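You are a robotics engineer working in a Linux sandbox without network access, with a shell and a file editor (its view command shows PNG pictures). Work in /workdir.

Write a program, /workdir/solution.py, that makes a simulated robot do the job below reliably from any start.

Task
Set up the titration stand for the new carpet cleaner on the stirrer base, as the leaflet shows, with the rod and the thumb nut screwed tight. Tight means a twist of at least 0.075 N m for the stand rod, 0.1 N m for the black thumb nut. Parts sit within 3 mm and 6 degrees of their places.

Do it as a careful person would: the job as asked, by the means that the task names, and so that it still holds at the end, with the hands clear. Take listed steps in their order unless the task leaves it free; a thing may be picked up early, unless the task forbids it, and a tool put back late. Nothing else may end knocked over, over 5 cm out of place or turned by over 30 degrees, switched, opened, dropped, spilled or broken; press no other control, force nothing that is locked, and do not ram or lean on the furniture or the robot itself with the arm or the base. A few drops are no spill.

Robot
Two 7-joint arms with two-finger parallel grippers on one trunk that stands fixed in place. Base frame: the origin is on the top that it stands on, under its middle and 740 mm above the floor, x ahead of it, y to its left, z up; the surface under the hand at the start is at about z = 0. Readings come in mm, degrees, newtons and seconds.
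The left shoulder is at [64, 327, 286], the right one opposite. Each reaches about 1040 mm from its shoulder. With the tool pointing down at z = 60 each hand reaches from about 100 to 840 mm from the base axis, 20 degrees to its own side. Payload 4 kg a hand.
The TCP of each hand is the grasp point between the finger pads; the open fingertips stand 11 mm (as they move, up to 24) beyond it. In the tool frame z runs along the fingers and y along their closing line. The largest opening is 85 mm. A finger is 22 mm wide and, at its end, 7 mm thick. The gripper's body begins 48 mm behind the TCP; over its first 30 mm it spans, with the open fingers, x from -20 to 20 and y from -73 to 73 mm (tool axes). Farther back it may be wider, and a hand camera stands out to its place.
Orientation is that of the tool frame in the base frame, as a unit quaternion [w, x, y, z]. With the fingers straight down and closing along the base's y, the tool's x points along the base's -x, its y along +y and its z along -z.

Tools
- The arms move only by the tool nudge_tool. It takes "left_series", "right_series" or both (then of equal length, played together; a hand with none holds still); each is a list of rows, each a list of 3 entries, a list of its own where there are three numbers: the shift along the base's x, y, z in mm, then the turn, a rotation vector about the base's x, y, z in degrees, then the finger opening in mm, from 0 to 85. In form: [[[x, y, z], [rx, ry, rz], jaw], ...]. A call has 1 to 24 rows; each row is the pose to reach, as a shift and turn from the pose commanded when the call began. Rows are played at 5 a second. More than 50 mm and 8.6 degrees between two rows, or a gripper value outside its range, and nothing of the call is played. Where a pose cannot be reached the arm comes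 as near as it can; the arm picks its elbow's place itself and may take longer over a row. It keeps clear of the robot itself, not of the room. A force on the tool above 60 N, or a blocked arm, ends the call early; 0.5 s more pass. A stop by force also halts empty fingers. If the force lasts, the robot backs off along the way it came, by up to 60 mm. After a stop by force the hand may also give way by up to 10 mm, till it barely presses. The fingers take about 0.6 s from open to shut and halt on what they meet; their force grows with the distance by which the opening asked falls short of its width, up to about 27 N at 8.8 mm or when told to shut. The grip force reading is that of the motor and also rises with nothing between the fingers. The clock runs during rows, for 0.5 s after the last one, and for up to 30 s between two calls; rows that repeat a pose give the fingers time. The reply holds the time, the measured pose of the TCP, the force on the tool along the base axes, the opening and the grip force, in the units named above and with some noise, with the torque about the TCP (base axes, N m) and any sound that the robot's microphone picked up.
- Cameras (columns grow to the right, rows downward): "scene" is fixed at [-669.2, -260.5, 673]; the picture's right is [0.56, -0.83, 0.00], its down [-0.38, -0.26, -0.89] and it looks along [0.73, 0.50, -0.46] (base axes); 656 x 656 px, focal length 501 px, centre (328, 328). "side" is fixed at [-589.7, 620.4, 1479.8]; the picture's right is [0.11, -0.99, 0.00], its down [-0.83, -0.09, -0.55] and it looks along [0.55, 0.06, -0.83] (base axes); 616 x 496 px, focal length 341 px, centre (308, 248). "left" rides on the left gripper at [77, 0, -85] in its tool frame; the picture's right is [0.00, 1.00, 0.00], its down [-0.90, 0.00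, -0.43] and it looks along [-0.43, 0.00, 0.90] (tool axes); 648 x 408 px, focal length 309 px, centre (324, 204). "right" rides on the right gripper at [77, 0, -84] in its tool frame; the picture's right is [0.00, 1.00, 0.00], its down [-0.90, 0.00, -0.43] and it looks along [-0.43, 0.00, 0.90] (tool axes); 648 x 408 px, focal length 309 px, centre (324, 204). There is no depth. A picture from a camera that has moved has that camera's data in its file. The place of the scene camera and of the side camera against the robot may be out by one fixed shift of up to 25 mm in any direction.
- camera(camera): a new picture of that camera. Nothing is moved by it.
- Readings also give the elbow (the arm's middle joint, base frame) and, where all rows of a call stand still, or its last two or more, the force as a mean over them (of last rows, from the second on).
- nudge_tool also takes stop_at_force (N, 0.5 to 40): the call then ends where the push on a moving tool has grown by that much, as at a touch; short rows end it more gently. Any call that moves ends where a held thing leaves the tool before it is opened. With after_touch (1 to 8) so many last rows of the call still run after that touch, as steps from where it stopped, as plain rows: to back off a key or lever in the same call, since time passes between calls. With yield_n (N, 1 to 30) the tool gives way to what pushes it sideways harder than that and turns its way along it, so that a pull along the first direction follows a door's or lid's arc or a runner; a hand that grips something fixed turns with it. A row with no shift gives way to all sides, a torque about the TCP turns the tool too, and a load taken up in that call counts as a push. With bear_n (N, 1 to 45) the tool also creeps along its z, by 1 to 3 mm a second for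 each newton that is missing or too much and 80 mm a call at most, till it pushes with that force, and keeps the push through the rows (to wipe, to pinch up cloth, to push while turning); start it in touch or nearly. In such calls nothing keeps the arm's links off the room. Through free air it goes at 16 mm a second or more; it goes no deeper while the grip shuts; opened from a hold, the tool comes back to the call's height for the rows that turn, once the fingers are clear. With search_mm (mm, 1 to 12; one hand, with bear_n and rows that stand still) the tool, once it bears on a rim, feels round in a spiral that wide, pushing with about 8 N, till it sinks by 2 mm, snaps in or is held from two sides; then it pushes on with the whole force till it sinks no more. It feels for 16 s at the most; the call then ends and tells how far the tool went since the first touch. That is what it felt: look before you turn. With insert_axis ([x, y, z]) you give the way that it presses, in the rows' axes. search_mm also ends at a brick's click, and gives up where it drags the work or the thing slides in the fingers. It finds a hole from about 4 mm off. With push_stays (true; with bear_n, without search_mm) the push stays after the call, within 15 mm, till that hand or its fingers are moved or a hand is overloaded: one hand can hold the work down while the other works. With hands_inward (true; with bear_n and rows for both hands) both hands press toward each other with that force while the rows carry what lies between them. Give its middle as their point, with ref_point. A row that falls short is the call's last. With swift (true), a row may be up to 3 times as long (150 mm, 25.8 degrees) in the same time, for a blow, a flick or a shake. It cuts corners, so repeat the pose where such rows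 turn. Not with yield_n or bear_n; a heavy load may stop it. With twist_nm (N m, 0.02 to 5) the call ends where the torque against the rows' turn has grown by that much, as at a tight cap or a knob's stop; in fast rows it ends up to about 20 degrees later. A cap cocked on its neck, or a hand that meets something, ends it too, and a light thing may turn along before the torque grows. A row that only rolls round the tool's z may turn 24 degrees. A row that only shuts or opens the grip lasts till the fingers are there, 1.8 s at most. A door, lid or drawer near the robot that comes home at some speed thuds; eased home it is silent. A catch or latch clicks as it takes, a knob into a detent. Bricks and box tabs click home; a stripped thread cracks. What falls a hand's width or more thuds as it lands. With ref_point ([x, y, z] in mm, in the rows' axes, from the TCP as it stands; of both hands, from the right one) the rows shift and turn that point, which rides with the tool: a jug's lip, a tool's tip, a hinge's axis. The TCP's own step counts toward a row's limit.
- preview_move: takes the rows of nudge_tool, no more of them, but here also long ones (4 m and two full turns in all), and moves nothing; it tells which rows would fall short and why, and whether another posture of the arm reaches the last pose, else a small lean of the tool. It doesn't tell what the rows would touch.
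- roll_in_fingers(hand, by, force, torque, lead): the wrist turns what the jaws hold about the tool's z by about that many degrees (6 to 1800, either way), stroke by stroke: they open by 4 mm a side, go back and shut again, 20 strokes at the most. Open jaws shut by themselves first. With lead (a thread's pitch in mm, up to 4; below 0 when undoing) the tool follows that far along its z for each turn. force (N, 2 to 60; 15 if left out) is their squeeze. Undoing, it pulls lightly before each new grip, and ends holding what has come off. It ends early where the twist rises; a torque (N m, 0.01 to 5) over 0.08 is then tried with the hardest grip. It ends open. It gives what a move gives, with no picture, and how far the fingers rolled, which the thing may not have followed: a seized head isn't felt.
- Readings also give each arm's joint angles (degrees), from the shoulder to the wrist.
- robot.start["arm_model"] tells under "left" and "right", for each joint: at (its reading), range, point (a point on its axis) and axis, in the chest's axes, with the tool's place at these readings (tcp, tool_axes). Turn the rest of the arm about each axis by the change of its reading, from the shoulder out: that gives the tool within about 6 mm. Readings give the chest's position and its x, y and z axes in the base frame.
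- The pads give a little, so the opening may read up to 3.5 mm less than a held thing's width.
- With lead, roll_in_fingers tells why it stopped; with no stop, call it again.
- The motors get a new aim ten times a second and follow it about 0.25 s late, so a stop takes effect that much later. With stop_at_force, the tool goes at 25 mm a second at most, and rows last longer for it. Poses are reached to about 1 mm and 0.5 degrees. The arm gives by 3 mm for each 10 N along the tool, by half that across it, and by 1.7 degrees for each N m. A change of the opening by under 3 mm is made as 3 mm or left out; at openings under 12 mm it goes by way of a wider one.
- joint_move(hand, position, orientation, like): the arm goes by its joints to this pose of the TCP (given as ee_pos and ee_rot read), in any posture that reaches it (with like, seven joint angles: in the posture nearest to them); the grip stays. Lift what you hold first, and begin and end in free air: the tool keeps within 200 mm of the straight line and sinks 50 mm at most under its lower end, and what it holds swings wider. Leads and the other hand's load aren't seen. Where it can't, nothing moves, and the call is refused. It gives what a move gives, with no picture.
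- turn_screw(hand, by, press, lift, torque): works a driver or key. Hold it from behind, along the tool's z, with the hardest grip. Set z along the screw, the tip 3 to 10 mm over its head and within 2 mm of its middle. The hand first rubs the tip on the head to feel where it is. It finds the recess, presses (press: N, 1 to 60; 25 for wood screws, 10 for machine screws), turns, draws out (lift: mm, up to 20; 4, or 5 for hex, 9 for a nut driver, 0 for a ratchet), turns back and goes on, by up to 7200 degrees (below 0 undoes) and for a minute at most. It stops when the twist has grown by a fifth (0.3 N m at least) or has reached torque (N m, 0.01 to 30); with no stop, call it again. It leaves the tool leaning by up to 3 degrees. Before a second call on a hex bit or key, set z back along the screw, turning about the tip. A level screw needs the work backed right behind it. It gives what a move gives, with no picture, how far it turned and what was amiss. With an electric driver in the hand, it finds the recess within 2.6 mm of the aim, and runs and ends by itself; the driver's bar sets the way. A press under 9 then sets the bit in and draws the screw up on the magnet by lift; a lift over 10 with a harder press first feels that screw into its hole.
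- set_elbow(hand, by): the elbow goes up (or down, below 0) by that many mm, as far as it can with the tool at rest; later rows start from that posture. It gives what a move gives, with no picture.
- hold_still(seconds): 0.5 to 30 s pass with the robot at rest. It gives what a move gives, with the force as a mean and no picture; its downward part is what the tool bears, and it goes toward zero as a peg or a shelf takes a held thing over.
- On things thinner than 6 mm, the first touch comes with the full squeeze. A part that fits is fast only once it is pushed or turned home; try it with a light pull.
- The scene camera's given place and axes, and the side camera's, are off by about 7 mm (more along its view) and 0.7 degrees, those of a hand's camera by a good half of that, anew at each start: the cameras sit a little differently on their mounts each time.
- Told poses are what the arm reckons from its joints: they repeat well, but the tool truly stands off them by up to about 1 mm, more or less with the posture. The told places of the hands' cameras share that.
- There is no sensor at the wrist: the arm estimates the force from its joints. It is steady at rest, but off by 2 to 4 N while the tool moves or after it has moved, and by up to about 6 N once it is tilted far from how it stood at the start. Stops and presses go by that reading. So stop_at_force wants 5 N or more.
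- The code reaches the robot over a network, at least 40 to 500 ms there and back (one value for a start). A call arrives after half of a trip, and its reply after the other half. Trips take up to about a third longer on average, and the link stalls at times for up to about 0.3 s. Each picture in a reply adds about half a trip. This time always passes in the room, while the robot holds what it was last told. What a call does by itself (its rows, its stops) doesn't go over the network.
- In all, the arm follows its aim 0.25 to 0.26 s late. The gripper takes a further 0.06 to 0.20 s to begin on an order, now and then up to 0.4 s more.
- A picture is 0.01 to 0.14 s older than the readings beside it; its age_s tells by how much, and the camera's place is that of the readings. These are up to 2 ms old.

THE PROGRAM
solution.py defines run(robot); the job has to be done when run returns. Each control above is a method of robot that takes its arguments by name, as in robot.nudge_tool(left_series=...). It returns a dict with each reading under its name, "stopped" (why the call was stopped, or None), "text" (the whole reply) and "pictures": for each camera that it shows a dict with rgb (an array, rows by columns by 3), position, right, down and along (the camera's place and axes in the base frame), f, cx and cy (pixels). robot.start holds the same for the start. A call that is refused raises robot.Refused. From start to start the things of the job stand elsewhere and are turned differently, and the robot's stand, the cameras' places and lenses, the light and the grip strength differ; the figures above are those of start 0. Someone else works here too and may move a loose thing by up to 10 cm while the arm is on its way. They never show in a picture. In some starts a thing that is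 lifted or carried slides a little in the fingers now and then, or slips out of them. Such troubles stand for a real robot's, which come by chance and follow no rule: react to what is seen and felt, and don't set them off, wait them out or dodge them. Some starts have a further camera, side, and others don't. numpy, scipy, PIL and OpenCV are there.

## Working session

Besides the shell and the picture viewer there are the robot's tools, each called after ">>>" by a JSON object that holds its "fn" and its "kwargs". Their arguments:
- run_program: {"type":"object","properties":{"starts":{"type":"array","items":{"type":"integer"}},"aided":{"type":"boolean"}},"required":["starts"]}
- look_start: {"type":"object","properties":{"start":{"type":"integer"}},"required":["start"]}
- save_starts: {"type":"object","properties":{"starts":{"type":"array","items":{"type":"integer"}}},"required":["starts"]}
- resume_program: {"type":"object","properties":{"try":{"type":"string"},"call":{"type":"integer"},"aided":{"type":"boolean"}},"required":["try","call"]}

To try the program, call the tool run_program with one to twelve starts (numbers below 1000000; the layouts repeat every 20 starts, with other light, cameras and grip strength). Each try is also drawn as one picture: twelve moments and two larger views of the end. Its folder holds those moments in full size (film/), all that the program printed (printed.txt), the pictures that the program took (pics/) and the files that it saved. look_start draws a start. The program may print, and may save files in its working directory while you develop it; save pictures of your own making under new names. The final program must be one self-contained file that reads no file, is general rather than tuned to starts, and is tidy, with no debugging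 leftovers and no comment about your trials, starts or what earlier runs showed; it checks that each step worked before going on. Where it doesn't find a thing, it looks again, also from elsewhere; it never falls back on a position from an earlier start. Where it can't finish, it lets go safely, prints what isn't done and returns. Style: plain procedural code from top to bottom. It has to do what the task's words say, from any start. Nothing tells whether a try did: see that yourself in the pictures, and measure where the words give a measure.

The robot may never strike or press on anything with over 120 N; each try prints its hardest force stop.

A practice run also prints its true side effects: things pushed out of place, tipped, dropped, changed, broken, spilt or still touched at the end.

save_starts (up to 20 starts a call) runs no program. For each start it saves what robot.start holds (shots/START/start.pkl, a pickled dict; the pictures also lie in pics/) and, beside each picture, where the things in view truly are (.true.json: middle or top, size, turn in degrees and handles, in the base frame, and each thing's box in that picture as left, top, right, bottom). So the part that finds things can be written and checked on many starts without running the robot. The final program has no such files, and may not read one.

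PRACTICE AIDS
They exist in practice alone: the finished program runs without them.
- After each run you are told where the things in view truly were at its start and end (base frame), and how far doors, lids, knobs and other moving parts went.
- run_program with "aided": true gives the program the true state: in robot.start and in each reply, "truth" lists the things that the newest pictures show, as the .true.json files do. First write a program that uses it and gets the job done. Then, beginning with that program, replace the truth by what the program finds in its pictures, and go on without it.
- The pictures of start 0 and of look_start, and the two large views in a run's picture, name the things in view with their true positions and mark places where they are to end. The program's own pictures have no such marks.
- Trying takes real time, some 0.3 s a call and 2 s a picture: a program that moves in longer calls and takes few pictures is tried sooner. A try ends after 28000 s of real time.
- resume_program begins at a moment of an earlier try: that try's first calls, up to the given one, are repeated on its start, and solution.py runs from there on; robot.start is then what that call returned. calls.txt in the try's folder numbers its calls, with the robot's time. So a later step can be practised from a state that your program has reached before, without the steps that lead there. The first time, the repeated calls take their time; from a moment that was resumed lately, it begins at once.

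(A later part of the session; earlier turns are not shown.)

```bash
cd /workdir; cat dev/src/60_sight.py dev/src/65_search.py
```

```text
# ---------------------------------------------------------------- fitting outlines to pictures

def spaced(line, pitch):
    """Evenly spaced points on a polyline, with its direction at each (x, y, z, dx, dy, dz)."""
    run = np.r_[0, np.cumsum(np.linalg.norm(np.diff(line, axis=0), axis=1))]
    count = int(np.clip(run[-1] / pitch + 0.37, 4, 100))
    before, after = (np.stack([np.interp((np.arange(count) + share) * run[-1] / count, run, axis) for axis in line.T], -1)
                     for share in (0.49, 0.51))
    return np.c_[(before + after) / 2, unit(after - before)]


def outline(name, eye):
    """Points on the edges of a thing that can show to an eye, in the thing's frame."""
    look = LOOKS[name]
    lines = list(look.get("lines", []))
    for solid in look.get("solids", SHAPES[name]):
        top, bottom = rim(solid), rim(solid, -1)
        sideways = np.cross(solid[0][:3, 2], solid[0][:3, 3] - eye)
        spread = unit(top - eye) @ sideways
        lines += [top, bottom] + [np.array([top[i], bottom[i]]) for i in (spread.argmin(), spread.argmax())]
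    return np.vstack([spaced(line, min(2.0, np.ptp(line, axis=0).max() / 5)) for line in lines])


def take_picture(hand):
    """A picture from a hand's camera, once the arm has settled."""
    state["readings"] = state["robot"].hold_still(seconds=0.5)
    state["last"] = state["robot"].camera(camera=hand); keep(hand); return view_of(hand, state["last"]["pictures"][hand])  # dev
    return view_of(hand, state["robot"].camera(camera=hand)["pictures"][hand])


def view_of(hand, picture):
    pose = at(*picture["position"])
    pose[:3, :3] = Rotation.from_matrix(np.array([picture["right"], picture["down"], picture["along"]]).T).as_matrix()
    tool = measured(hand)
    balls = np.vstack([PALM[:11], fingers(max(opening_of(hand), 0))])
    screens = arm_solids(hand, joints_of(hand))[:2] + arm_solids(other(hand), joints_of(other(hand)))
    return dict(hand=hand, pose=pose, tool=tool, focal=picture["f"], centre=np.array([picture["cx"], picture["cy"]]) - 0.5,
                image=cv2.GaussianBlur(picture["rgb"].astype(np.float32), (0, 0), 0.7),
                balls=np.c_[apply(tool, balls[:, :3]), balls[:, 3]], screens=screens)


def camera_pose(view, mount=None):
    """Where a picture was taken from. The mount is how far the camera sits off its told place."""
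    arm = state[view["hand"]]
    return at(*arm["shift"]) @ view["pose"] @ offset(arm["mount"] if mount is None else mount)


def project(view, points, mount=None):
    local = apply(np.linalg.inv(camera_pose(view, mount)), points)
    return view["centre"] + view["focal"] * local[..., :2] / np.maximum(local[..., 2:], 1e-3)


def sample(image, pixels):
    """The picture's values at a two-dimensional array of pixels."""
    return cv2.remap(image, pixels.astype(np.float32), None, cv2.INTER_LINEAR, borderMode=cv2.BORDER_REPLICATE)


def in_sight(view, points, solids):
    """Which points lie in the picture and are hidden neither by the solids nor by the robot."""
    eye = camera_pose(view)[:3, 3]
    seen = np.all(np.abs(project(view, points) - view["centre"]) < view["centre"] - 4, axis=-1)
    rays = eye - points
    gaps = view["balls"][:, :3] - eye
    along = np.clip(-unit(rays) @ gaps.T, 0, np.linalg.norm(rays, axis=1, keepdims=True) - 4)
    aside = (gaps ** 2).sum(-1) + along ** 2 + 2 * along * (unit(rays) @ gaps.T)
    seen &= np.all(aside > (view["balls"][:, 3] + 2.5) ** 2, axis=1)
    for solid in solids + view["screens"]:
        pose, half = solid[:2]
        start, way = (points - pose[:3, 3]) @ pose[:3, :3], rays @ pose[:3, :3] + 1e-9
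        ends = (-half - start) / way, (half - start) / way
        enter, leave = np.minimum(*ends).max(1).clip(0), np.maximum(*ends).min(1).clip(None, 1)
        hit = seen & (enter < leave)
        if hit.any():
            passing = points[hit] + rays[hit] * np.linspace(enter[hit], leave[hit], 11)[..., None]
            seen[hit] = distance(passing, [solid]).min(0) > -0.25
    return seen


def screens_for(name):
    """The solids that can hide a thing: glass does not."""
    return obstacles(without=[name, "beaker"])


def find_edges(view, pixels, normals, reach, line_width):
    """Where the picture has an edge (or a bright line) along each normal, and how marked it is."""
    lag = 2 if line_width is None else int(round(2 * line_width))
    steps = np.arange(-int(2 * reach) - 1 - lag, int(2 * reach) + 2 + lag) / 2
    along = normals[:, None, ::-1] * [1, -1]
    profile = sum(sample(view["image"], pixels[:, None] + normals[:, None] * steps[:, None] + along * side)
                  for side in (-1, 0, 1)) / 3
    before, middle, after = profile[:, :-2 * lag], profile[:, lag:-lag], profile[:, 2 * lag:]
    if line_width is None:
        strength = np.linalg.norm(after - before, axis=-1)
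    else:
        strength = (middle - (before + after) / 2 - np.abs(after - before) / 4).mean(-1) * 2
    steps = steps[lag + 1:-lag - 1]
    before, middle, after = strength[:, :-2], strength[:, 1:-1], strength[:, 2:]
    peaks = np.where((middle >= before) & (middle > after), middle.clip(0), 0)
    best = np.arange(len(pixels)), (np.sqrt(peaks) * np.exp(-0.5 * (steps / reach) ** 2)).argmax(1)
    fine = (before - after)[best] / np.minimum((before + after - 2 * middle)[best], -1e-6) / 4
    return steps[best[1]] + fine.clip(-0.25, 0.25), peaks[best] / (2.5 + 0.05 * profile.mean((1, 2)))


def level_frame(name, pose):
    """A level frame in a thing: its own if it stands, one along its axis if it lies."""
    if not is_lying(pose):
        return np.eye(4)
    return np.linalg.inv(pose) @ at(*apply(pose, [0, 0, height_of(name) / 2]), np.degrees(np.arctan2(pose[1, 2], pose[0, 2])))


def fit(name, pose, views, freedom, reaches=WIDE, about=None, calibrate=False):
    """Move a thing until its outline lies on the pictures' edges.

    The freedom tells how far it may be off along and about the axes of a frame in the thing; the
    reaches, in pixels, how far edges are sought in each round. Gives the pose and the share of the
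    visible outline that the pictures bear out (nan if it is hidden). Calibrating fits the mount too.
    """
    solids, about = screens_for(name), level_frame(name, pose) if about is None else about
    arm = state[views[0]["hand"]]
    spread = np.r_[freedom, MOUNT_FREEDOM if calibrate else []]
    spread[5] *= name not in ROUND or is_lying(about)
    change = np.r_[np.zeros(6), arm["mount"] if calibrate else []]
    free = np.nonzero(spread)[0]

    def pose_for(trial):
        return pose @ about @ offset(trial) @ np.linalg.inv(about)

    def pixels_of(view, points, trial):
        return project(view, apply(pose_for(trial), points), trial[6:] if calibrate else None)

    for reach in reaches:
        now, rows, misses, weights = pose_for(change), [], [], []
        for view in views:
            eye = apply(np.linalg.inv(now), camera_pose(view)[:3, 3])
            points = outline(name, eye)
            own = [] if name == "beaker" else placed(now, LOOKS[name].get("solids", SHAPES[name]))
            points = points[in_sight(view, apply(now, points[:, :3]), solids + own)]
            if len(points) < 16:
                continue
            pixels = pixels_of(view, points[:, :3], change)
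            normals = unit(pixels_of(view, points[:, :3] + 0.1 * points[:, 3:], change) - pixels)[:, ::-1] * [1, -1]
            width = 1.5 + view["focal"] / np.linalg.norm(eye - [0, 0, 60]) if name == "beaker" else None
            miss, strength = find_edges(view, pixels, normals, reach, width)
            rows.append(np.stack([((pixels_of(view, points[:, :3], change + 0.01 * step) - pixels) * normals).sum(1) / 0.01
                                  for step in np.eye(len(change))[free]], -1))
            misses.append(miss)
            weights.append(np.clip(strength - 0.7, 0, 1))
        if not rows:
            return pose, np.nan
        rows, misses, weights = np.vstack(rows), np.concatenate(misses), np.concatenate(weights)
        step = np.zeros(len(free))
        for _ in range(8):
            trust = weights / (1 + ((misses - rows @ step) / (reach / 4)) ** 2)
            step = np.linalg.solve(rows.T * trust @ rows + np.diag(spread[free] ** -2.0),
                                   rows.T * trust @ misses - change[free] / spread[free] ** 2)
        change[free] += step
        if calibrate:
            arm["mount"] = change[6:].copy()
    state["res"] = misses - rows @ step, weights  # dev
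    return pose_for(change), np.sum(weights * (np.abs(misses - rows @ step) < 1.2)) / (len(weights) + 8)


# ---------------------------------------------------------------- searching pictures

def likeness(view, colour):
    """How much each pixel looks like a colour, from 0 to 1. A glint is a thin bright line."""
    logs = np.log(view["image"] + 6)
    tints = cv2.transform(logs, np.array([[1 / 3, 1 / 3, 1 / 3], [1, -1, 0], [0, -1, 1]]))
    if colour == "glint":
        ground = cv2.morphologyEx(tints[..., 0], cv2.MORPH_OPEN, np.ones((7, 7)))
        return np.clip((tints[..., 0] - ground - 0.03) / 0.13, 0, 1)
    few = tints[::4, ::4].reshape(-1, 3)
    greenish = few[np.argsort(np.abs(few[:, 1] + few[:, 2] + 0.33))[:max(300, np.sum(np.abs(few[:, 1] + few[:, 2] + 0.33) < 0.12))]]
    middle, stray = np.array(COLOURS[colour])
    away = cv2.transform(tints, np.c_[np.diag(1 / stray), -(np.median(greenish, 0) + middle) / stray])
    return np.exp(-cv2.transform(away * away, np.ones((1, 3))) ** 2)


def evidence(views, colour, points, weights):
    """How much the pictures show a colour at an array of points, with a weight for each picture and point."""
    total = sum(weight * sample(likeness(view, colour), project(view, points))
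                for view, weight in zip(views, weights) if weight.any())
    return total / (sum(weights) + 0.1)


def candidates(name, spots, views, centre, reach, count):
    """The places on the table, within reach of a point, where the pictures' colours suit a thing's spots best."""
    cell = 2.5 if name in PARTS else 4.0
    size = max(np.abs(points[:, :2]).max() for _, _, points in spots)
    steps = np.arange(-reach - size, reach + size, cell)
    grid = np.stack(np.meshgrid(steps + centre[0], steps + centre[1], [0.0]), -1)[:, :, 0]
    coarse, solids = grid[2::4, 2::4] + spots[0][2][0] * UP, screens_for(name)
    weights = [cv2.resize(in_sight(view, coarse.reshape(-1, 3), solids).reshape(coarse.shape[:2]).astype(np.float32),
                          grid.shape[:2]) for view in views]
    if not any(weight.any() for weight in weights):
        return []
    unseen = 0.1 / (sum(weights) + 0.1)
    maps = [weight * (evidence(views, colour, grid + points[0] * UP, weights) + unseen * (weight < 0))
            for colour, weight, points in spots]
    marks = [spaced(points, max(cell, size / 6))[:, :3] for _, _, points in spots]
    is_round = all(np.ptp(np.linalg.norm(points[:, :2], axis=1)) < 0.1 for _, _, points in spots)
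    best, best_yaw = np.full(grid.shape[:2], -1.0), np.zeros(grid.shape[:2])
    for yaw in np.arange(0, 360, 360 if is_round else min(15, 250 / size)):
        score = np.zeros(grid.shape[:2], np.float32)
        for values, points in zip(maps, marks):
            shifts = np.rint(apply(turn(2, yaw), points) / cell).astype(int)
            score += sum(np.roll(values, (-y, -x), (0, 1)) for x, y, _ in shifts) / len(shifts)
        best_yaw[score > best] = yaw
        best = np.maximum(best, score)
    best[np.abs(grid - centre)[..., :2].max(-1) > reach] = -1
    found = []
    for _ in range(count):
        peak = np.unravel_index(best.argmax(), best.shape)
        found.append((best[peak], at(*grid[peak], best_yaw[peak])))
        best[np.linalg.norm(grid - grid[peak], axis=-1) < 15] = -1
    return found


def turned_to_mark(name, pose, views):
    """A round part's pose, turned about its axis to where the pictures show its spout, tap or label."""
    turns, score = turn(2, np.arange(0.0, 360, 2.5)), 0
    solids = screens_for(name) + ([] if name == "beaker" else placed(pose, [solid for solid in SHAPES[name] if solid[2]]))
    for colour, weight, mark in LOOKS[name]["mark"]:
        ring, index = np.unique(apply(turns, mark).round(2).reshape(-1, 3), axis=0, return_inverse=True)
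        points, onward = apply(pose, ring), apply(pose @ turn(2, 5.0), ring)
        weights = [in_sight(view, points, solids) * ((project(view, onward) - project(view, points)) ** 2).sum(-1)
                   for view in views]
        score = score + weight * evidence(views, colour, points[None], weights)[0, index.reshape(len(turns), -1)].mean(1)
    return pose @ turns[score.argmax()]


def on_table(name, pose):
    """The pose, raised or lowered until the part rests on the table."""
    body = [solid for solid in SHAPES[name] if solid[2]] or SHAPES[name]
    rims = np.vstack([rim(solid, level) for solid in body for level in (1, -1)])
    return raised(pose, -apply(pose, rims)[:, 2].min())


def fallen_look(name):
    """A round part's pose as it lies along the x axis, and the spots that it then shows."""
    lean, colour, first, last = LOOKS[name]["fallen"]
    length, width = height_of(name), 2 * max(solid[2] for solid in SHAPES[name])
    rest = on_table(name, turn(1, lean) @ at(z=-length / 2))
    level = apply(rest, [0, 0, length / 2])[2]
    return rest, [(colour, 0.5, row((first - length / 2, last - length / 2), 0, level)),
                  ("table", -0.5, row((3 - length / 2, length / 2 - 3), 0, level)),
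                  ("table", 0.6, rim(box(length + 14, width + 14, level, level)))]


def find(name, views, centre, reach, fallen=False):
    """Search the pictures for a thing on the table, and note its pose. Tells whether it was found."""
    rests = [(np.eye(4), LOOKS[name]["spots"])] if "spots" in LOOKS[name] else []
    best = SURE
    for rest, spots in rests + ([fallen_look(name)] if fallen and "fallen" in LOOKS[name] else []):
        for score, place in candidates(name, spots, views, centre * [1, 1, 0], reach, 3):
            for pose in [place @ rest, place @ turn(2, 180.0) @ rest][:(1 + is_lying(rest)) * (score > best)]:
                pose, support = fit(name, pose, views, FLAT)
                if "mark" in LOOKS[name]:
                    pose = turned_to_mark(name, pose, views)
                if is_lying(rest):
                    pose = on_table(name, fit(name, pose, views, (2, 2, 1.5, 0, 2, 2), NARROW)[0])
                pose, support = fit(name, pose, views, FLAT, NARROW)
                note("    find", name, "lying" * bool(is_lying(rest)), "%.2f %.2f" % (score, support), miss(name, pose))  # dev
                if score * support > best:
                    best, world[name] = score * support, pose
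    return best > SURE
```

```bash
cd /workdir; cat dev/src/70_survey.py dev/src/80_job.py
```

```text
# ---------------------------------------------------------------- looking round

# Bearings and distances from each shoulder, from which the hand cameras cover the table.
FAN = {"left": [(-15, 290), (15, 290), (45, 290), (30, 580), (7, 580), (-16, 580), (-40, 580), (-72, 330)],
       "right": [(-20, 330), (10, 330), (40, 330), (75, 250), (55, 540), (25, 580)]}
AHEAD = np.array([400.0, 100.0, 0.0])
# Loose parts in the order of the search: those that are found rule out places for the less marked ones.
LOOSE = ["electrode head", "burette arm", "long red spacer", "yellow vial", "green vial", "short black spacer",
         "thumb nut", "beaker", "stir bar"]


def look_from(hand, pose):
    """A list with the picture from a tool pose; it is empty where the hand cannot safely get there."""
    if clearance(pose, hand_balls(hand), surroundings(hand)) < 30:
        return []
    try:
        travel(hand, pose)
    except Trouble:
        return []
    return [take_picture(hand)]


def look_at(hand, target, span, elevation, roll):
    """Look at a point from a distance, or from farther where there is no room.

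    With no roll, the camera looks away from the shoulder.
    """
    facing = at(*target, bearing_to(hand, at(*target)) + 180 + roll) @ turn(1, elevation - 64.5) @ DOWN
    for back in (span, span + 50, span + 100):
        pose = facing @ at(*(back * np.array([0.43, 0, -0.903]) - CAMERA))
        if clearance(pose, hand_balls(hand), surroundings(hand)) >= 30:
            return look_from(hand, pose)
    return []


def look_round(target, span, elevation, count):
    """Pictures of a point from several sides, by the nearer hand as far as it gets there."""
    views = []
    for hand in sorted(HANDS, key=lambda hand: abs(np.linalg.norm(target - SHOULDER[hand]) - 480)):
        for roll in (-135, -45, 45, 135, 90, 0, -90):
            if len(views) < count and not state[hand]["load"]:
                park(other(hand))
                views += look_at(hand, target, span, elevation, roll)
    return views


def sweep_table(swing_by=0.0, lean=25.0):
    views = []
    for hand in HANDS:
        park(other(hand))
        for bearing, out in FAN[hand]:
            views += look_from(hand, near_shoulder(hand, bearing + swing_by, out, 350 if out > 500 else 380, lean))
    return views


def find_stand():
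    views = []
    for hand, bearing, out in (("left", -45, 290), ("left", -20, 290), ("left", -60, 400), ("right", 40, 330)):
        views += look_from(hand, near_shoulder(hand, bearing, out, 380, 25))
        if views and find("stand", views[-1:], AHEAD, 500):
            return views
    raise Trouble("the stirrer base was not found")


def calibrate(views):
    """Fit each camera's mount to its pictures of the stand, and make both arms agree on the stand's place."""
    fitted = {}
    for hand in HANDS:
        own = [view for view in views if view["hand"] == hand]
        if own:
            pose, support = fit("stand", world["stand"], own, (8, 8, 0.5, 0, 0, 8), (14, 10, 7, 5, 3, 2, 1.5, 1.5),
                                calibrate=True)
            note("calibrate", hand, len(own), "%.2f" % support, miss("stand", pose), state[hand]["mount"])  # dev
            if support > 0.5:
                fitted[hand] = pose
            else:
                state[hand]["mount"] = np.zeros(6)
    if fitted:
        mean = np.mean(list(fitted.values()), axis=0)
        world["stand"] = at(*mean[:2, 3], 0, heading(mean))
    for hand, pose in fitted.items():
        change = world["stand"][:3, 3] - pose[:3, 3]
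        state[hand]["shift"] = state[hand]["shift"] + change
        state[hand]["aim"] = at(*change) @ state[hand]["aim"]
    return len(fitted) == 2


def find_all(names, views, fallen=False):
    """Find things all over the table, with more pictures from elsewhere where some are missing."""
    for swing_by, lean in ((12, 10), (-10, 35), (None, None)):
        names = [name for name in names if not find(name, views, apply(world["stand"], [-100, 0, 0]), 520, fallen)]
        if not names:
            return
        if lean:
            views += sweep_table(swing_by, lean)
    raise Trouble("not found: " + ", ".join(names))


def find_furniture(views):
    find_all(["rack", "leaflet"], views)
    for name, part in PARTS.items():
        if "slot" in part:
            world[name] = world["rack"] @ part["slot"]
    state["clutter"] = CLUTTER


def survey():
    for hand in HANDS:
        draw_in(hand)
    views = find_stand() + sweep_table()
    calibrate(views)
    find_furniture(views)
    close_views = []
    for hand in HANDS[::-1]:
        park(other(hand))
        for roll, elevation, span in ((-135, 70, 270), (-70, 60, 270), (0, 88, 250), (0, 55, 270), (70, 60, 270), (135, 70, 270)):
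            close_views += look_at(hand, apply(world["stand"], [0, 0, DECK]), span, elevation, roll)
    if not calibrate(views + close_views):
        raise Trouble("the stirrer base could not be measured")
    find_furniture(views)
    find_all(LOOSE, views)


def recognise(name, pose, views, freedom=FLAT):
    """Whether the pictures show a thing at about this pose; if so, note where it is exactly."""
    pose, support = fit(name, pose, views, freedom)
    note("    recognise", name, "%.2f" % support, miss(name, pose))  # dev
    if support > 0.52:
        world[name] = pose
    return support > 0.52


def middle_of(name):
    return apply(world[name], [0, 0, height_of(name) / 2])


def is_near(name, views, reach):
    """Whether the pictures show a thing in its seat or slot, or on the table, near where it is thought to be."""
    if not views:
        return False
    if world[name][2, 3] > 3 and not is_lying(world[name]):
        if name == "stir bar" and any(shows_bar_in_beaker(view) for view in views):
            return True
        if name != "stir bar" and recognise(name, world[name], views):
            if "mark" in LOOKS[name]:
                world[name] = turned_to_mark(name, world[name], views)
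            return True
    return find(name, views, middle_of(name), reach, fallen=True)


def look_closely(name):
    """Look at a thing from all round, to be sure of how it lies and how it is turned. Tells whether it is there."""
    return is_near(name, look_round(middle_of(name), 240, 58, 4), 25)


def look_for(name):
    """Find a thing that is not where it was thought to be: first close by, then all over the table."""
    stand = world["stand"]
    if not (is_near(name, look_round(middle_of(name), 360, 72, 4), 230) and look_closely(name)):
        find_all([name], sweep_table(), fallen=True)
        if not look_closely(name):
            raise Trouble(f"the {name} was not found")
    for part in seated:
        world[part] = world["stand"] @ np.linalg.inv(stand) @ world[part]


def lose(name):
    lost.append(name)
    raise Trouble(f"the {name} is not where it was")


def check_surroundings(name, view):
    """Make sure that a part and its neighbours are still where the grip was planned for."""
    before = world[name]
    for thing in LOOSE:
        if thing != name and thing not in seated and apart(world[thing], before)[0] < 150:
            if fit(thing, world[thing], [view], FLAT)[1] < 0.2:
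                lose(thing)
    if not recognise(name, before, [view]):
        lose(name)
    if max(apart(world[name], before)) > 5:
        raise Trouble(f"the {name} has shifted")


def check_stand(view):
    """Measure the stand afresh from where the hand is; what is on it goes along."""
    before = world["stand"]
    pose, support = fit("stand", before, [view], (1, 1, 0, 0, 0, 0.5), NARROW)
    note("    stand %.2f" % support, (np.linalg.inv(before) @ pose)[:2, 3], "%.2f" % heading(np.linalg.inv(before) @ pose))  # dev
    if support < 0.2:
        lose("stand")
    if support > 0.45:
        for name in ["stand"] + seated:
            world[name] = pose @ np.linalg.inv(before) @ world[name]
    if "electrode head" in seated:
        recognise("electrode head", world["electrode head"], [view], (0.5, 0.5, 0, 0, 0, 0.5))


# ---------------------------------------------------------------- handling the parts

# Sideways steps, on a sunflower spiral, that are tried in turn when a part catches on a rim.
PECKS = [0.3 * np.sqrt(i) * np.array([np.cos(2.4 * i), np.sin(2.4 * i)]) for i in range(60)]


def is_empty(hand):
    return opening_of(hand) < 4.5


def check_hold(hand, freedom=(0, 0.5, 3, 0, 0, 2)):
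    """Check that the hand still has its part, and measure how far that has slid in the fingers. Gives the picture."""
    name, hold = state[hand]["load"]
    if is_empty(hand):
        raise Trouble(f"the {name} slipped out")
    view, grip = take_picture(hand), np.linalg.inv(hold)
    about = at(*grip[:3, 3], np.degrees(np.arctan2(-grip[0, 1], grip[1, 1])))
    best, pose = 0.35, view["tool"] @ hold
    for slid, reaches in [(0, NARROW)] + [(slid, WIDE) for slid in (0, 7, 14, 21) if freedom[2]]:
        fitted, support = fit(name, raised(view["tool"] @ hold, -slid), [view], freedom, reaches, about)
        if support > best + 0.07 * (reaches is WIDE) and name != "stir bar":
            best, pose = support, fitted
    note("    hold", name, "%.2f" % best, "op", opening_of(hand), (np.linalg.inv(view["tool"] @ hold @ about) @ pose @ about)[:3, 3], miss(name, pose))  # dev
    state[hand]["load"] = name, np.linalg.inv(view["tool"]) @ pose
    view["screens"] += placed(pose, SHAPES[name])
    return view


def pick(name, plan):
    hand = plan["hand"]
    note("plan", name, hand, "tilt", plan["tilt"], "cost %.1f" % plan["cost"], plan["point"], plan["opening"], np.array(plan["swivels"]))  # dev
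    park(other(hand))
    state["grip"] = hand, world[name] @ plan["grip"]
    set_jaw(hand, plan["opening"], hold=0)
    travel(hand, raised(world[name] @ plan["grip"], plan["above"]), plan["swivels"][0])
    check_surroundings(name, take_picture(hand))
    slide(hand, raised(world[name] @ plan["grip"], plan["low"]))
    check_surroundings(name, take_picture(hand))
    grasp = world[name] @ plan["grip"]
    slide(hand, raised(grasp, plan["low"]))
    if slide(hand, grasp, step=10, force=10):
        raise Trouble(f"the fingers met something at the {name}")
    set_jaw(hand, 0.0, hold=2)
    if abs(opening_of(hand) - PARTS[name]["width"] + 1) > 4:
        set_jaw(hand, plan["opening"])
        raise Trouble(f"the fingers did not close on the {name}")
    state[hand]["origin"] = world.pop(name), plan
    state[hand]["load"] = name, np.linalg.inv(measured(hand)) @ state[hand]["origin"][0]
    if name in seated:
        seated.remove(name)
    check_hold(hand, (0, 2, 0, 0, 0, 2))
    slide(hand, raised(grasp, plan["lift"]), step=20)
    check_hold(hand)


def lower(hand, goal, slack):
    """Lower the held part to within the slack of its goal, feeling sideways where it catches on a rim."""
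    centre, aside, level, tries = np.zeros(2), np.zeros(2), np.inf, 0
    while True:
        tool = at(*aside) @ goal @ np.linalg.inv(state[hand]["load"][1])
        slide(hand, raised(tool, state[hand]["aim"][2, 3] - tool[2, 3]), hold=2)
        lag = (tool - measured(hand))[:2, 3]
        slide(hand, at(*lag, -3) @ tool, step=2, force=7)
        short = measured(hand)[2, 3] - tool[2, 3]
        note("    down %.1f" % short, aside, "lag", lag, measured(hand)[:2, 3] - tool[:2, 3], state["readings"][hand + "_ft_force"], str(state["readings"]["stopped"])[:60])  # dev
        if is_empty(hand):
            raise Trouble(f"the {state[hand]['load'][0]} slipped out")
        if short < slack:
            return
        rise(hand, 4)
        if short < level - 4:
            centre, level, tries = aside, short, 0
            check_hold(hand)
        if tries == len(PECKS):
            raise Trouble(f"the {state[hand]['load'][0]} does not go down")
        aside, tries = centre + PECKS[tries], tries + 1


def let_go(hand, pose, height):
    """Open the fingers and rise, leaving the part at this pose."""
    name = state[hand]["load"][0]
    for spare in (-3, 0.2, 4) if name == "stir bar" else (8,):
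        set_jaw(hand, PARTS[name]["width"] + spare)
    state[hand]["load"], world[name] = None, pose
    rise(hand, height)


def confirm_seat(hand, name):
    """Check from where the hand is that a part stands where it was put, and measure it."""
    freedom = (0.5, 0.5, 3, 0, 0, 0) if "torque" in PARTS[name] else (3, 3, 0, 0, 0, 4)
    if not recognise(name, world[name], [take_picture(hand)], freedom):
        lose(name)


def put(name, plan, place=None):
    """Carry the held part to a resting place or, with none, to its seat."""
    hand, drop = plan["hand"], BAR_DROP if name == "stir bar" and place is None else 0.0
    thread = THREAD if "torque" in PARTS[name] and place is None else 0.0

    def goal():
        return (seat_of(name) if place is None else place) @ turn(2, plan["turn"])

    def over_goal(height):
        return raised(goal() @ np.linalg.inv(state[hand]["load"][1]), drop + height)

    travel(hand, over_goal(plan["hover"]), plan["swivels"][1])
    view = check_hold(hand)
    if place is None:
        check_stand(view)
    slide(hand, over_goal(plan["hover"]))
    if not drop:
        lower(hand, goal(), thread + 4.5)
    elif slide(hand, over_goal(0), step=10, force=8):
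        raise Trouble("the fingers met the beaker")
    let_go(hand, raised(goal(), thread), plan["hover"])
    note("SEAT", name, miss(name, world[name]))  # dev
    if drop:
        look_into_beaker(hand)
    else:
        confirm_seat(hand, name)


def put_back(hand):
    """Set what the hand holds down where it came from or, failing that, on a free place."""
    name, (origin, plan) = state[hand]["load"][0], state[hand]["origin"]
    for goal in [origin] + [on_table(name, at(*(place - origin)[:3, 3]) @ origin) for place in free_places(name)[:3]]:
        try:
            over = raised(goal @ np.linalg.inv(state[hand]["load"][1]), plan["lift"] + 15)
            travel(hand, over, plan["swivels"][0] if goal is origin else None)
            lower(hand, goal, 25)
            let_go(hand, goal, plan["lift"])
            return
        except Trouble:
            if not state[hand]["load"] or is_empty(hand):
                raise
            draw_up(hand)
    raise Trouble(f"the {name} could not be set down")


def draw_up(hand):
    """Raise a hand until it is clear of everything."""
    column = state[hand]["aim"]
    while clearance(column, hand_balls(hand), obstacles() + TABLE) < 30 and column[2, 3] < 420:
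        column = raised(column, 10)
    if column[2, 3] > state[hand]["aim"][2, 3]:
        slide(hand, column, step=10, force=20)
```

```bash
cd /workdir; cat dev/src/82_screw.py dev/src/84_bar.py dev/src/86_run.py dev/src/90_dev.py; cat dev/build.sh; cat /tmp/w/ed.py /tmp/w/b1.py /tmp/w/h2.py
```

```text
# ---------------------------------------------------------------- screwing

STROKE = 150.0      # how far the wrist rolls at a time


def plan_screwing(name, opening):
    """The hand, and the grip on the seated part from which its wrist rolls most freely."""
    width, point, rolls = PARTS[name]["width"], PARTS[name]["grips"][0], np.arange(0.0, STROKE + 1, 15)
    grips = seat_of(name) @ np.array([[grip_on(width, point, yaw - roll, 0.0) for roll in rolls] for yaw in YAWS])
    costs, choices = stroke_costs(grips, width, opening, 70, obstacles(without=[name]), [])[0], []
    for hand in HANDS:
        smooth = np.abs(np.diff(postures(hand, grips)[:, :, 0, 6], axis=1)).max(-1) < 30
        total = np.where(smooth, costs[hand].mean(-1) + costs[hand].max(-1), np.inf)
        choices.append((total.min(), hand, total.argmin()))
    cost, hand, best = min(choices)
    note("screw", name, hand, cost)  # dev
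    if not np.isfinite(cost):
        raise Trouble(f"no hand can turn the {name}")
    return hand, grips[best, 0]


def screw(name):
    """Turn a part that stands on its thread down until it is tight."""
    opening, level = PARTS[name]["width"] + 10, seat_of(name)[2, 3]
    hand, grip = plan_screwing(name, opening)
    park(other(hand))
    state["grip"] = hand, grip
    set_jaw(hand, opening, hold=0)
    travel(hand, raised(grip, 75), 0.0)
    confirm_seat(hand, name)
    for stroke in range(30):
        height = np.clip(world[name][2, 3] - level, -1.0, THREAD)
        if slide(hand, raised(grip, height), opening, step=10, force=None if stroke else 10):
            raise Trouble(f"the fingers met something at the {name}")
        reply = state["robot"].roll_in_fingers(hand=hand, by=STROKE, force=15, torque=PARTS[name]["torque"], lead=1.0)
        state["readings"] = reply
        state[hand]["aim"] = measured(hand)
        world[name] = raised(world[name], -reply["fingers rolled"] / 360)
        if reply["stopped"]:
            break
    note("  screwed", name, "%.1f" % (world[name][2, 3] - level), stroke, reply["stopped"], reply["fingers rolled"], reply[hand + "_ft_torque"])  # dev
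    rise(hand, 70)
    world[name] = seat_of(name)
    confirm_seat(hand, name)
    if "torque asked for" not in str(reply["stopped"]) or world[name][2, 3] > level + 3:
        raise Trouble(f"the {name} did not come tight on its seat")
    world[name] = seat_of(name)


# ---------------------------------------------------------------- the stir bar in the beaker

PROBE = "temperature probe"
FLOOR_RADIUS = 24.5     # how far from the beaker's middle the probe's tip may go
# Where the probe's tip can touch the bar, and the way that it pushes there, in the bar's frame.
PUSHES = [(np.array(point) * side, np.array(way) * side) for side in (1, -1) for point, way in
          [((along, -6, 0), (0, 1, 0)) for along in (-10, -5, 0, 5, 10)] + [((-16.5, 0, 0), (1, 0, 0))]]


def best_bar_pose(view, poses):
    """Of many poses, the one in which the bar is most evenly brighter than what is round it, and its score."""
    edge = np.vstack([spaced(LOOKS["stir bar"]["lines"][0], 1.5), [[15.2, 0, 4, 0, 1, 0], [-15.2, 0, 4, 0, -1, 0]] * 3])
    brightness, inward = np.log(view["image"].mean(-1) + 6), np.cross(UP, edge[:, 3:])
    inner, outer = (sample(brightness, project(view, apply(poses, edge[:, :3] + side * inward))) for side in (0.8, -0.8))
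    scores = np.tanh((inner - outer) / 0.08).mean(-1)
    return poses[scores.argmax()], scores.max()


def poses_round(pose, reach, pitch, swing, angle):
    """A grid of poses, shifted and turned from a pose."""
    steps = np.arange(-reach, reach + pitch / 2, pitch)
    shifts = np.array([at(x, y) for x in steps for y in steps])
    return (pose @ shifts[:, None] @ turn(2, np.arange(-swing, swing, angle))).reshape(-1, 4, 4)


def shows_bar_in_beaker(view):
    """Whether a picture shows the stir bar on the beaker's floor; if so, note where."""
    seat = seat_of("stir bar")
    poses = poses_round(seat, 22, 1, 90, 6)
    inside = np.linalg.norm(apply(poses, row((-13, 13), 0, 0, 2)) - seat[:3, 3], axis=-1).max(-1) < FLOOR_RADIUS
    pose, score = best_bar_pose(view, poses_round(best_bar_pose(view, poses[inside])[0], 1, 0.25, 5, 0.5))
    note("  in beaker %.2f" % score, (np.linalg.inv(seat) @ pose)[:2, 3], "%.0f" % heading(np.linalg.inv(seat) @ pose), miss("stir bar", pose))  # dev
    if score > 0.65:
        world["stir bar"] = pose
    return score > 0.65


def look_into_beaker(hand):
    """Find the stir bar from straight over the beaker; where a reflection hides it, from a little aside."""
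    aim = state[hand]["aim"]
    for aside in ((0, 0), (20, 0), (-10, 18), (-10, -18)):
        pose = at(*(seat_of("stir bar")[:3, 3] - apply(aim, CAMERA))[:2] + aside) @ aim
        while clearance(pose, hand_balls(hand), obstacles()) < 12:
            pose = raised(pose, 10)
        travel(hand, pose)
        view = check_hold(hand) if state[hand]["load"] else take_picture(hand)
        check_stand(view)
        if shows_bar_in_beaker(view):
            return
    lose("stir bar")


def bar_error(bar):
    """How far the bar is off its seat: the distance and the angle."""
    bar = np.linalg.inv(seat_of("stir bar")) @ bar
    return np.linalg.norm(bar[:2, 3]), abs(wrapped(2 * heading(bar))) / 2


def bar_is_centred():
    off, askew = bar_error(world["stir bar"])
    return off < 1.9 and askew < 3.8


def best_push():
    """Start and end of the push that brings the bar nearest to its seat; an off-centre push also turns it.

    Where the bar lies at the wall, the tip comes down on its sloping flank and wedges it away.
    """
    bar, centre, best = world["stir bar"], seat_of("stir bar")[:3, 3], (np.inf, None, None)
    own_seat = apply(world["stand"], PARTS[PROBE]["seat"][:3, 3] * [1, 1, 0]) + centre * UP
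    for point, way in PUSHES:
        gaps = [gap for gap in np.arange(3.5, -2.6, -1) if np.linalg.norm(apply(bar, point - way * gap) - centre) < FLOOR_RADIUS]
        lever = np.cross(point, way)[2]
        for length in np.arange(0.5, 8.1, 0.5) if gaps else []:
            ends = apply(bar, [point - way * gaps[0], point + way * length])
            share = length / (100 + lever ** 2)
            off, askew = bar_error(bar @ at(*(100 * share * way), np.degrees(lever * share)))
            cost = np.hypot(off, askew / 3) + max(0.0, 1.5 - gaps[0]) + 2 * (np.linalg.norm(ends - own_seat, axis=1).min() < 4)
            if cost < best[0]:
                best = cost, *ends
    note("  push", *[apply(np.linalg.inv(bar), p) for p in best[1:]], "%.1f" % best[0])  # dev
    return best[1:]


def centre_bar():
    """The fingers cannot reach the beaker's floor: where the bar has rolled aside, nudge it with the steel probe."""
    goal = raised(seat_of("stir bar"), 2.0)
    plan = None if bar_is_centred() else plan_move(PROBE, goal, None, "stir bar")
    if plan is None:
        return
    hand = plan["hand"]

    def tool_for(tip, height=0.0):
        return at(*(tip - goal[:3, 3])[:2], height) @ goal @ turn(2, plan["turn"]) @ np.linalg.inv(state[hand]["load"][1])

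    pick(PROBE, plan)
    travel(hand, tool_for(goal[:3, 3], 105), plan["swivels"][1])
    look_into_beaker(hand)
    for _ in range(20):
        if bar_is_centred():
            break
        start, end = best_push()
        travel(hand, tool_for(start, 105), plan["swivels"][1])
        check_hold(hand)
        slide(hand, tool_for(start, 105))
        if slide(hand, tool_for(start), step=4, force=7):
            note("  touched %.1f" % (measured(hand)[2, 3] - tool_for(start)[2, 3]), state["readings"][hand + "_ft_force"])  # dev
            rise(hand, 1.5)
        height = state[hand]["aim"][2, 3] - tool_for(start)[2, 3]
        if height < 4.5:
            slide(hand, tool_for(end, height), step=1.0, force=7)
            slide(hand, tool_for(end + unit(start - end), height))
        rise(hand, 105 - height)
        look_into_beaker(hand)
    put_back(hand)


# ---------------------------------------------------------------- the job

def note_drop(hand):
    """A part has left the fingers: it is thought to be back where it came from, on its seat, or under the hand."""
    name, hold = state[hand]["load"]
    under = at(*(measured(hand) @ hold)[:2, 3])
    places = [state[hand]["origin"][0], seat_of(name), under]
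    world[name] = next(place for place in places if np.linalg.norm((place - under)[:2, 3]) < 20)
    state[hand]["load"] = None
    lost.append(name)


def free_hands():
    """Bring both hands up, and set down what they hold."""
    for hand in HANDS:
        if state[hand]["load"]:
            set_jaw(hand, 0.0, hold=2)
            if is_empty(hand):
                note_drop(hand)
        draw_up(hand)
        if state[hand]["load"]:
            put_back(hand)


def recover():
    """After trouble: free the hands, and find the things that went astray."""
    free_hands()
    while lost:
        look_for(lost[0])
        lost.pop(0)


def is_on_seat(name):
    off = (np.linalg.inv(seat_of(name)) @ world[name])[:3, 3]
    if name == "stir bar":
        return np.linalg.norm(off) < FLOOR_RADIUS
    askew = apart(world[name], turned_like(name, seat_of(name), world[name]))[1]
    return np.linalg.norm(off[:2]) < 3 and off[2] < 4 + THREAD * ("torque" in PARTS[name]) and askew < 5


def install(name):
    """Bring one part to its seat, starting over after any trouble."""
    troubled = False
    for _ in range(10):
        try:
            state["grip"] = None
            if troubled:
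                recover()
                troubled = False
            if not is_on_seat(name):
                if name in VIALS and not look_closely(name):
                    lose(name)
                plan = plan_to_seat(name)
                mover, plan, place = (name, plan, None) if plan else plan_making_way(name)
                pick(mover, plan)
                put(mover, plan, place)
            if is_on_seat(name):
                if name not in seated:
                    seated.append(name)
                if "torque" in PARTS[name]:
                    screw(name)
                if name == "stir bar":
                    centre_bar()
                return
        except Trouble as trouble:
            print(f"{name}: {trouble}")
            note("TROUBLE", name, trouble)  # dev
            troubled = True
            if state["grip"] and not lost:
                mishaps.append(state["grip"])
    raise Trouble(f"the {name} could not be set up")


def run(robot):
    for record in (world, seated, lost, mishaps):
        record.clear()
    state.update(robot=robot, readings=robot.start, clutter=285.0)
    for hand in HANDS:
        state[hand] = dict(jaw=85.0, load=None, mount=np.zeros(6), shift=np.zeros(3))
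        state[hand]["aim"] = measured(hand)
    to_do = list(PARTS)
    try:
        survey()
        while to_do:
            install(to_do[0])
            to_do.pop(0)
    except Trouble as trouble:
        print(f"Stopped: {trouble}.")
        note("STOPPED", trouble)  # dev
    if "stir bar" in seated and not bar_is_centred():
        to_do.append("centring the stir bar")
    try:
        free_hands()
        for hand in HANDS if "stand" in world else []:
            park(hand)
    except Trouble as trouble:
        to_do.append(f"drawing the hands back ({trouble})")
    report()  # dev
    print("Not done: " + ", ".join(to_do) + "." if to_do else "The titration stand is set up.")


# ---------------------------------------------------------------- development only
import pickle, sys, time
TRUE = {'titration beaker':'beaker','large stir bar':'stir bar','long red spacer':'long red spacer','short black spacer':'short black spacer','electrode head':'electrode head','plug-head pH electrode':'pH electrode','temperature probe':'temperature probe','short burette':'burette','burette arm':'burette arm','burette funnel':'funnel','green cleaner vial':'green vial','yellow cleaner vial':'yellow vial','stand rod':'stand rod','black thumb nut':'thumb nut','leaflet':'leaflet','titration stirrer base':'stand'}
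np.set_printoptions(precision=1, suppress=True, linewidth=200)
SEEN = {}
def note(*a):
    with open('log.txt', 'a') as f: print('%6.1f' % state['readings']['time_s'], *a, file=f)
def keep(hand):
    r = state['last']
    for t in r.get('truth') or []:
        if t['name'] in TRUE and 'centre' in t:
            n = TRUE[t['name']]
            SEEN[n] = at(t['centre'][0], t['centre'][1], t['foot_top_z'][0], t['yaw']) @ at(y={'stand': 6.5, 'burette': -4.5, 'leaflet': -96.5}.get(n, 0)), t['tilt']
    if 'stand' in SEEN: SEEN['rack'] = SEEN['stand'][0] @ at(250, 40), 0
    f = sys._getframe(2)
    m = dict(hand=hand, tag='%s:%s' % (f.f_code.co_name, f.f_locals.get('name', '')), caller=f.f_back.f_code.co_name, pic=r['pictures'][hand], truth=r.get('truth'), tool=at(*-state[hand]['shift']) @ measured(hand), opening=opening_of(hand), joints={h: joints_of(h) for h in HANDS}, load=state[hand]['load'], world=dict(world), seated=list(seated), t=state['readings']['time_s'], cal={h: (state[h]['mount'].copy(), state[h]['shift'].copy()) for h in HANDS})
    with open('meta.pkl', 'ab') as f: pickle.dump(m, f)
def miss(name, pose):
    if name not in SEEN: return ''
    return 'err %s yaw %.0f tilt %s' % (pose[:3, 3] - SEEN[name][0][:3, 3], wrapped(heading(pose) - heading(SEEN[name][0])), SEEN[name][1])
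def report():
    note('END cpu %.0f' % time.process_time())
def EXP(): return False
#!/bin/sh
# build.sh [final]
if [ "$1" = final ]; then
  cat /workdir/dev/src/[1-8]*.py | grep -v '# dev$' > /workdir/solution.py
else
  cat /workdir/dev/src/*.py > /workdir/solution.py
fi
python3 -m py_compile /workdir/solution.py; wc -l /workdir/solution.py
def sub(f,a,b,n=1):
    p='/workdir/dev/src/'+f; s=open(p).read(); assert s.count(a)>=1,(f,a)
    if n==1: assert s.count(a)==1,(f,a,s.count(a))
    open(p,'w').write(s.replace(a,b))
def between(f,a,b,new):
    p='/workdir/dev/src/'+f; s=open(p).read(); i=s.index(a); j=s.index(b,i) if b else len(s)
    open(p,'w').write(s[:i]+new+s[j:])
import sys; sys.path.insert(0,'/workdir/dev')
from off import *; from data import *
M=load(); M.note=lambda *a:None; M.miss=lambda *a:''
def setup(m):
    M.world.clear(); M.world.update(m['world']); M.seated[:]=m['seated']
    M.state.update(clutter=85)
    for h in M.HANDS: M.state[h]=dict(mount=m['cal'][h][0],shift=m['cal'][h][1],load=m['load'] if h==m['hand'] else None,jaw=m['opening'])
    from scipy.spatial.transform import Rotation
    x,y,z,w=Rotation.from_matrix(m['tool'][:3,:3]).as_quat()
    R={m['hand']+'_ee_pos':m['tool'][:3,3],m['hand']+'_ee_rot':[w,x,y,z],m['hand']+'_opening':m['opening']}
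    for h in M.HANDS: R[h+'_joint angles']=m['joints'][h]
    M.state['readings']=R
    v=M.view_of(m['hand'],m['pic'])
    return v
def bar_views():
    for run in ['025_start2','025_start5','025_start16','025_start19']:
        for m in metas(run):
            if m['tag'].startswith('look_into') or m['caller']=='look_into_beaker':
                yield run,m
if __name__=='__main__':
    ims=[];cnt={}
    for run,m in bar_views():
        cnt[run]=cnt.get(run,0)+1
        if cnt[run] not in (1,2,5,9,12): continue
        v=setup(m); c=M.project(v,M.seat_of('stir bar')[:3,3]); x,y=int(c[0]),int(c[1])
        im=m['pic']['rgb'][max(0,y-60):y+60,x-60:x+60]
        ims.append(lab(cv2.resize(im,None,fx=3,fy=3,interpolation=cv2.INTER_CUBIC),'%s %d h%.0f'%(run,cnt[run],M.camera_pose(v)[2,3])))
    print(cnt); tile(ims,W=1850)
import sys; sys.path.insert(0,'/tmp/w')
from b1 import *
import pv
run,name=sys.argv[1],sys.argv[2]; t0,t1=float(sys.argv[3]),float(sys.argv[4]); ims=[]
for m in metas(run):
    if t0<=m['t']<=t1:
        v=setup(m); v['m']=m
        t=[x for x in m['truth'] if NAMES.get(x['name'])==name]
        print(m['t'],m['tag'],t and {k:t[0][k] for k in ('centre','yaw','tilt','foot_top_z')},M.measured(m['hand'])[:3,3],m['opening'])
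        im=m['pic']['rgb'].copy()
        pose=M.measured(m['hand'])@m['load'][1] if m['load'] else m['world'].get(name)
        if pose is not None:
            eye=M.apply(np.linalg.inv(pose),M.camera_pose(v)[:3,3]); P=M.apply(pose,M.outline(name,eye)[:,:3])
            for p in M.project(v,P): cv2.circle(im,(int(round(np.clip(p[0],-99,999)*8)),int(round(np.clip(p[1],-99,999)*8))),5,(255,0,255),-1,cv2.LINE_AA,3)
        ims.append(lab(im,'%.0f %s'%(m['t'],m['tag'])))
tile(ims[:9],W=1960)
```

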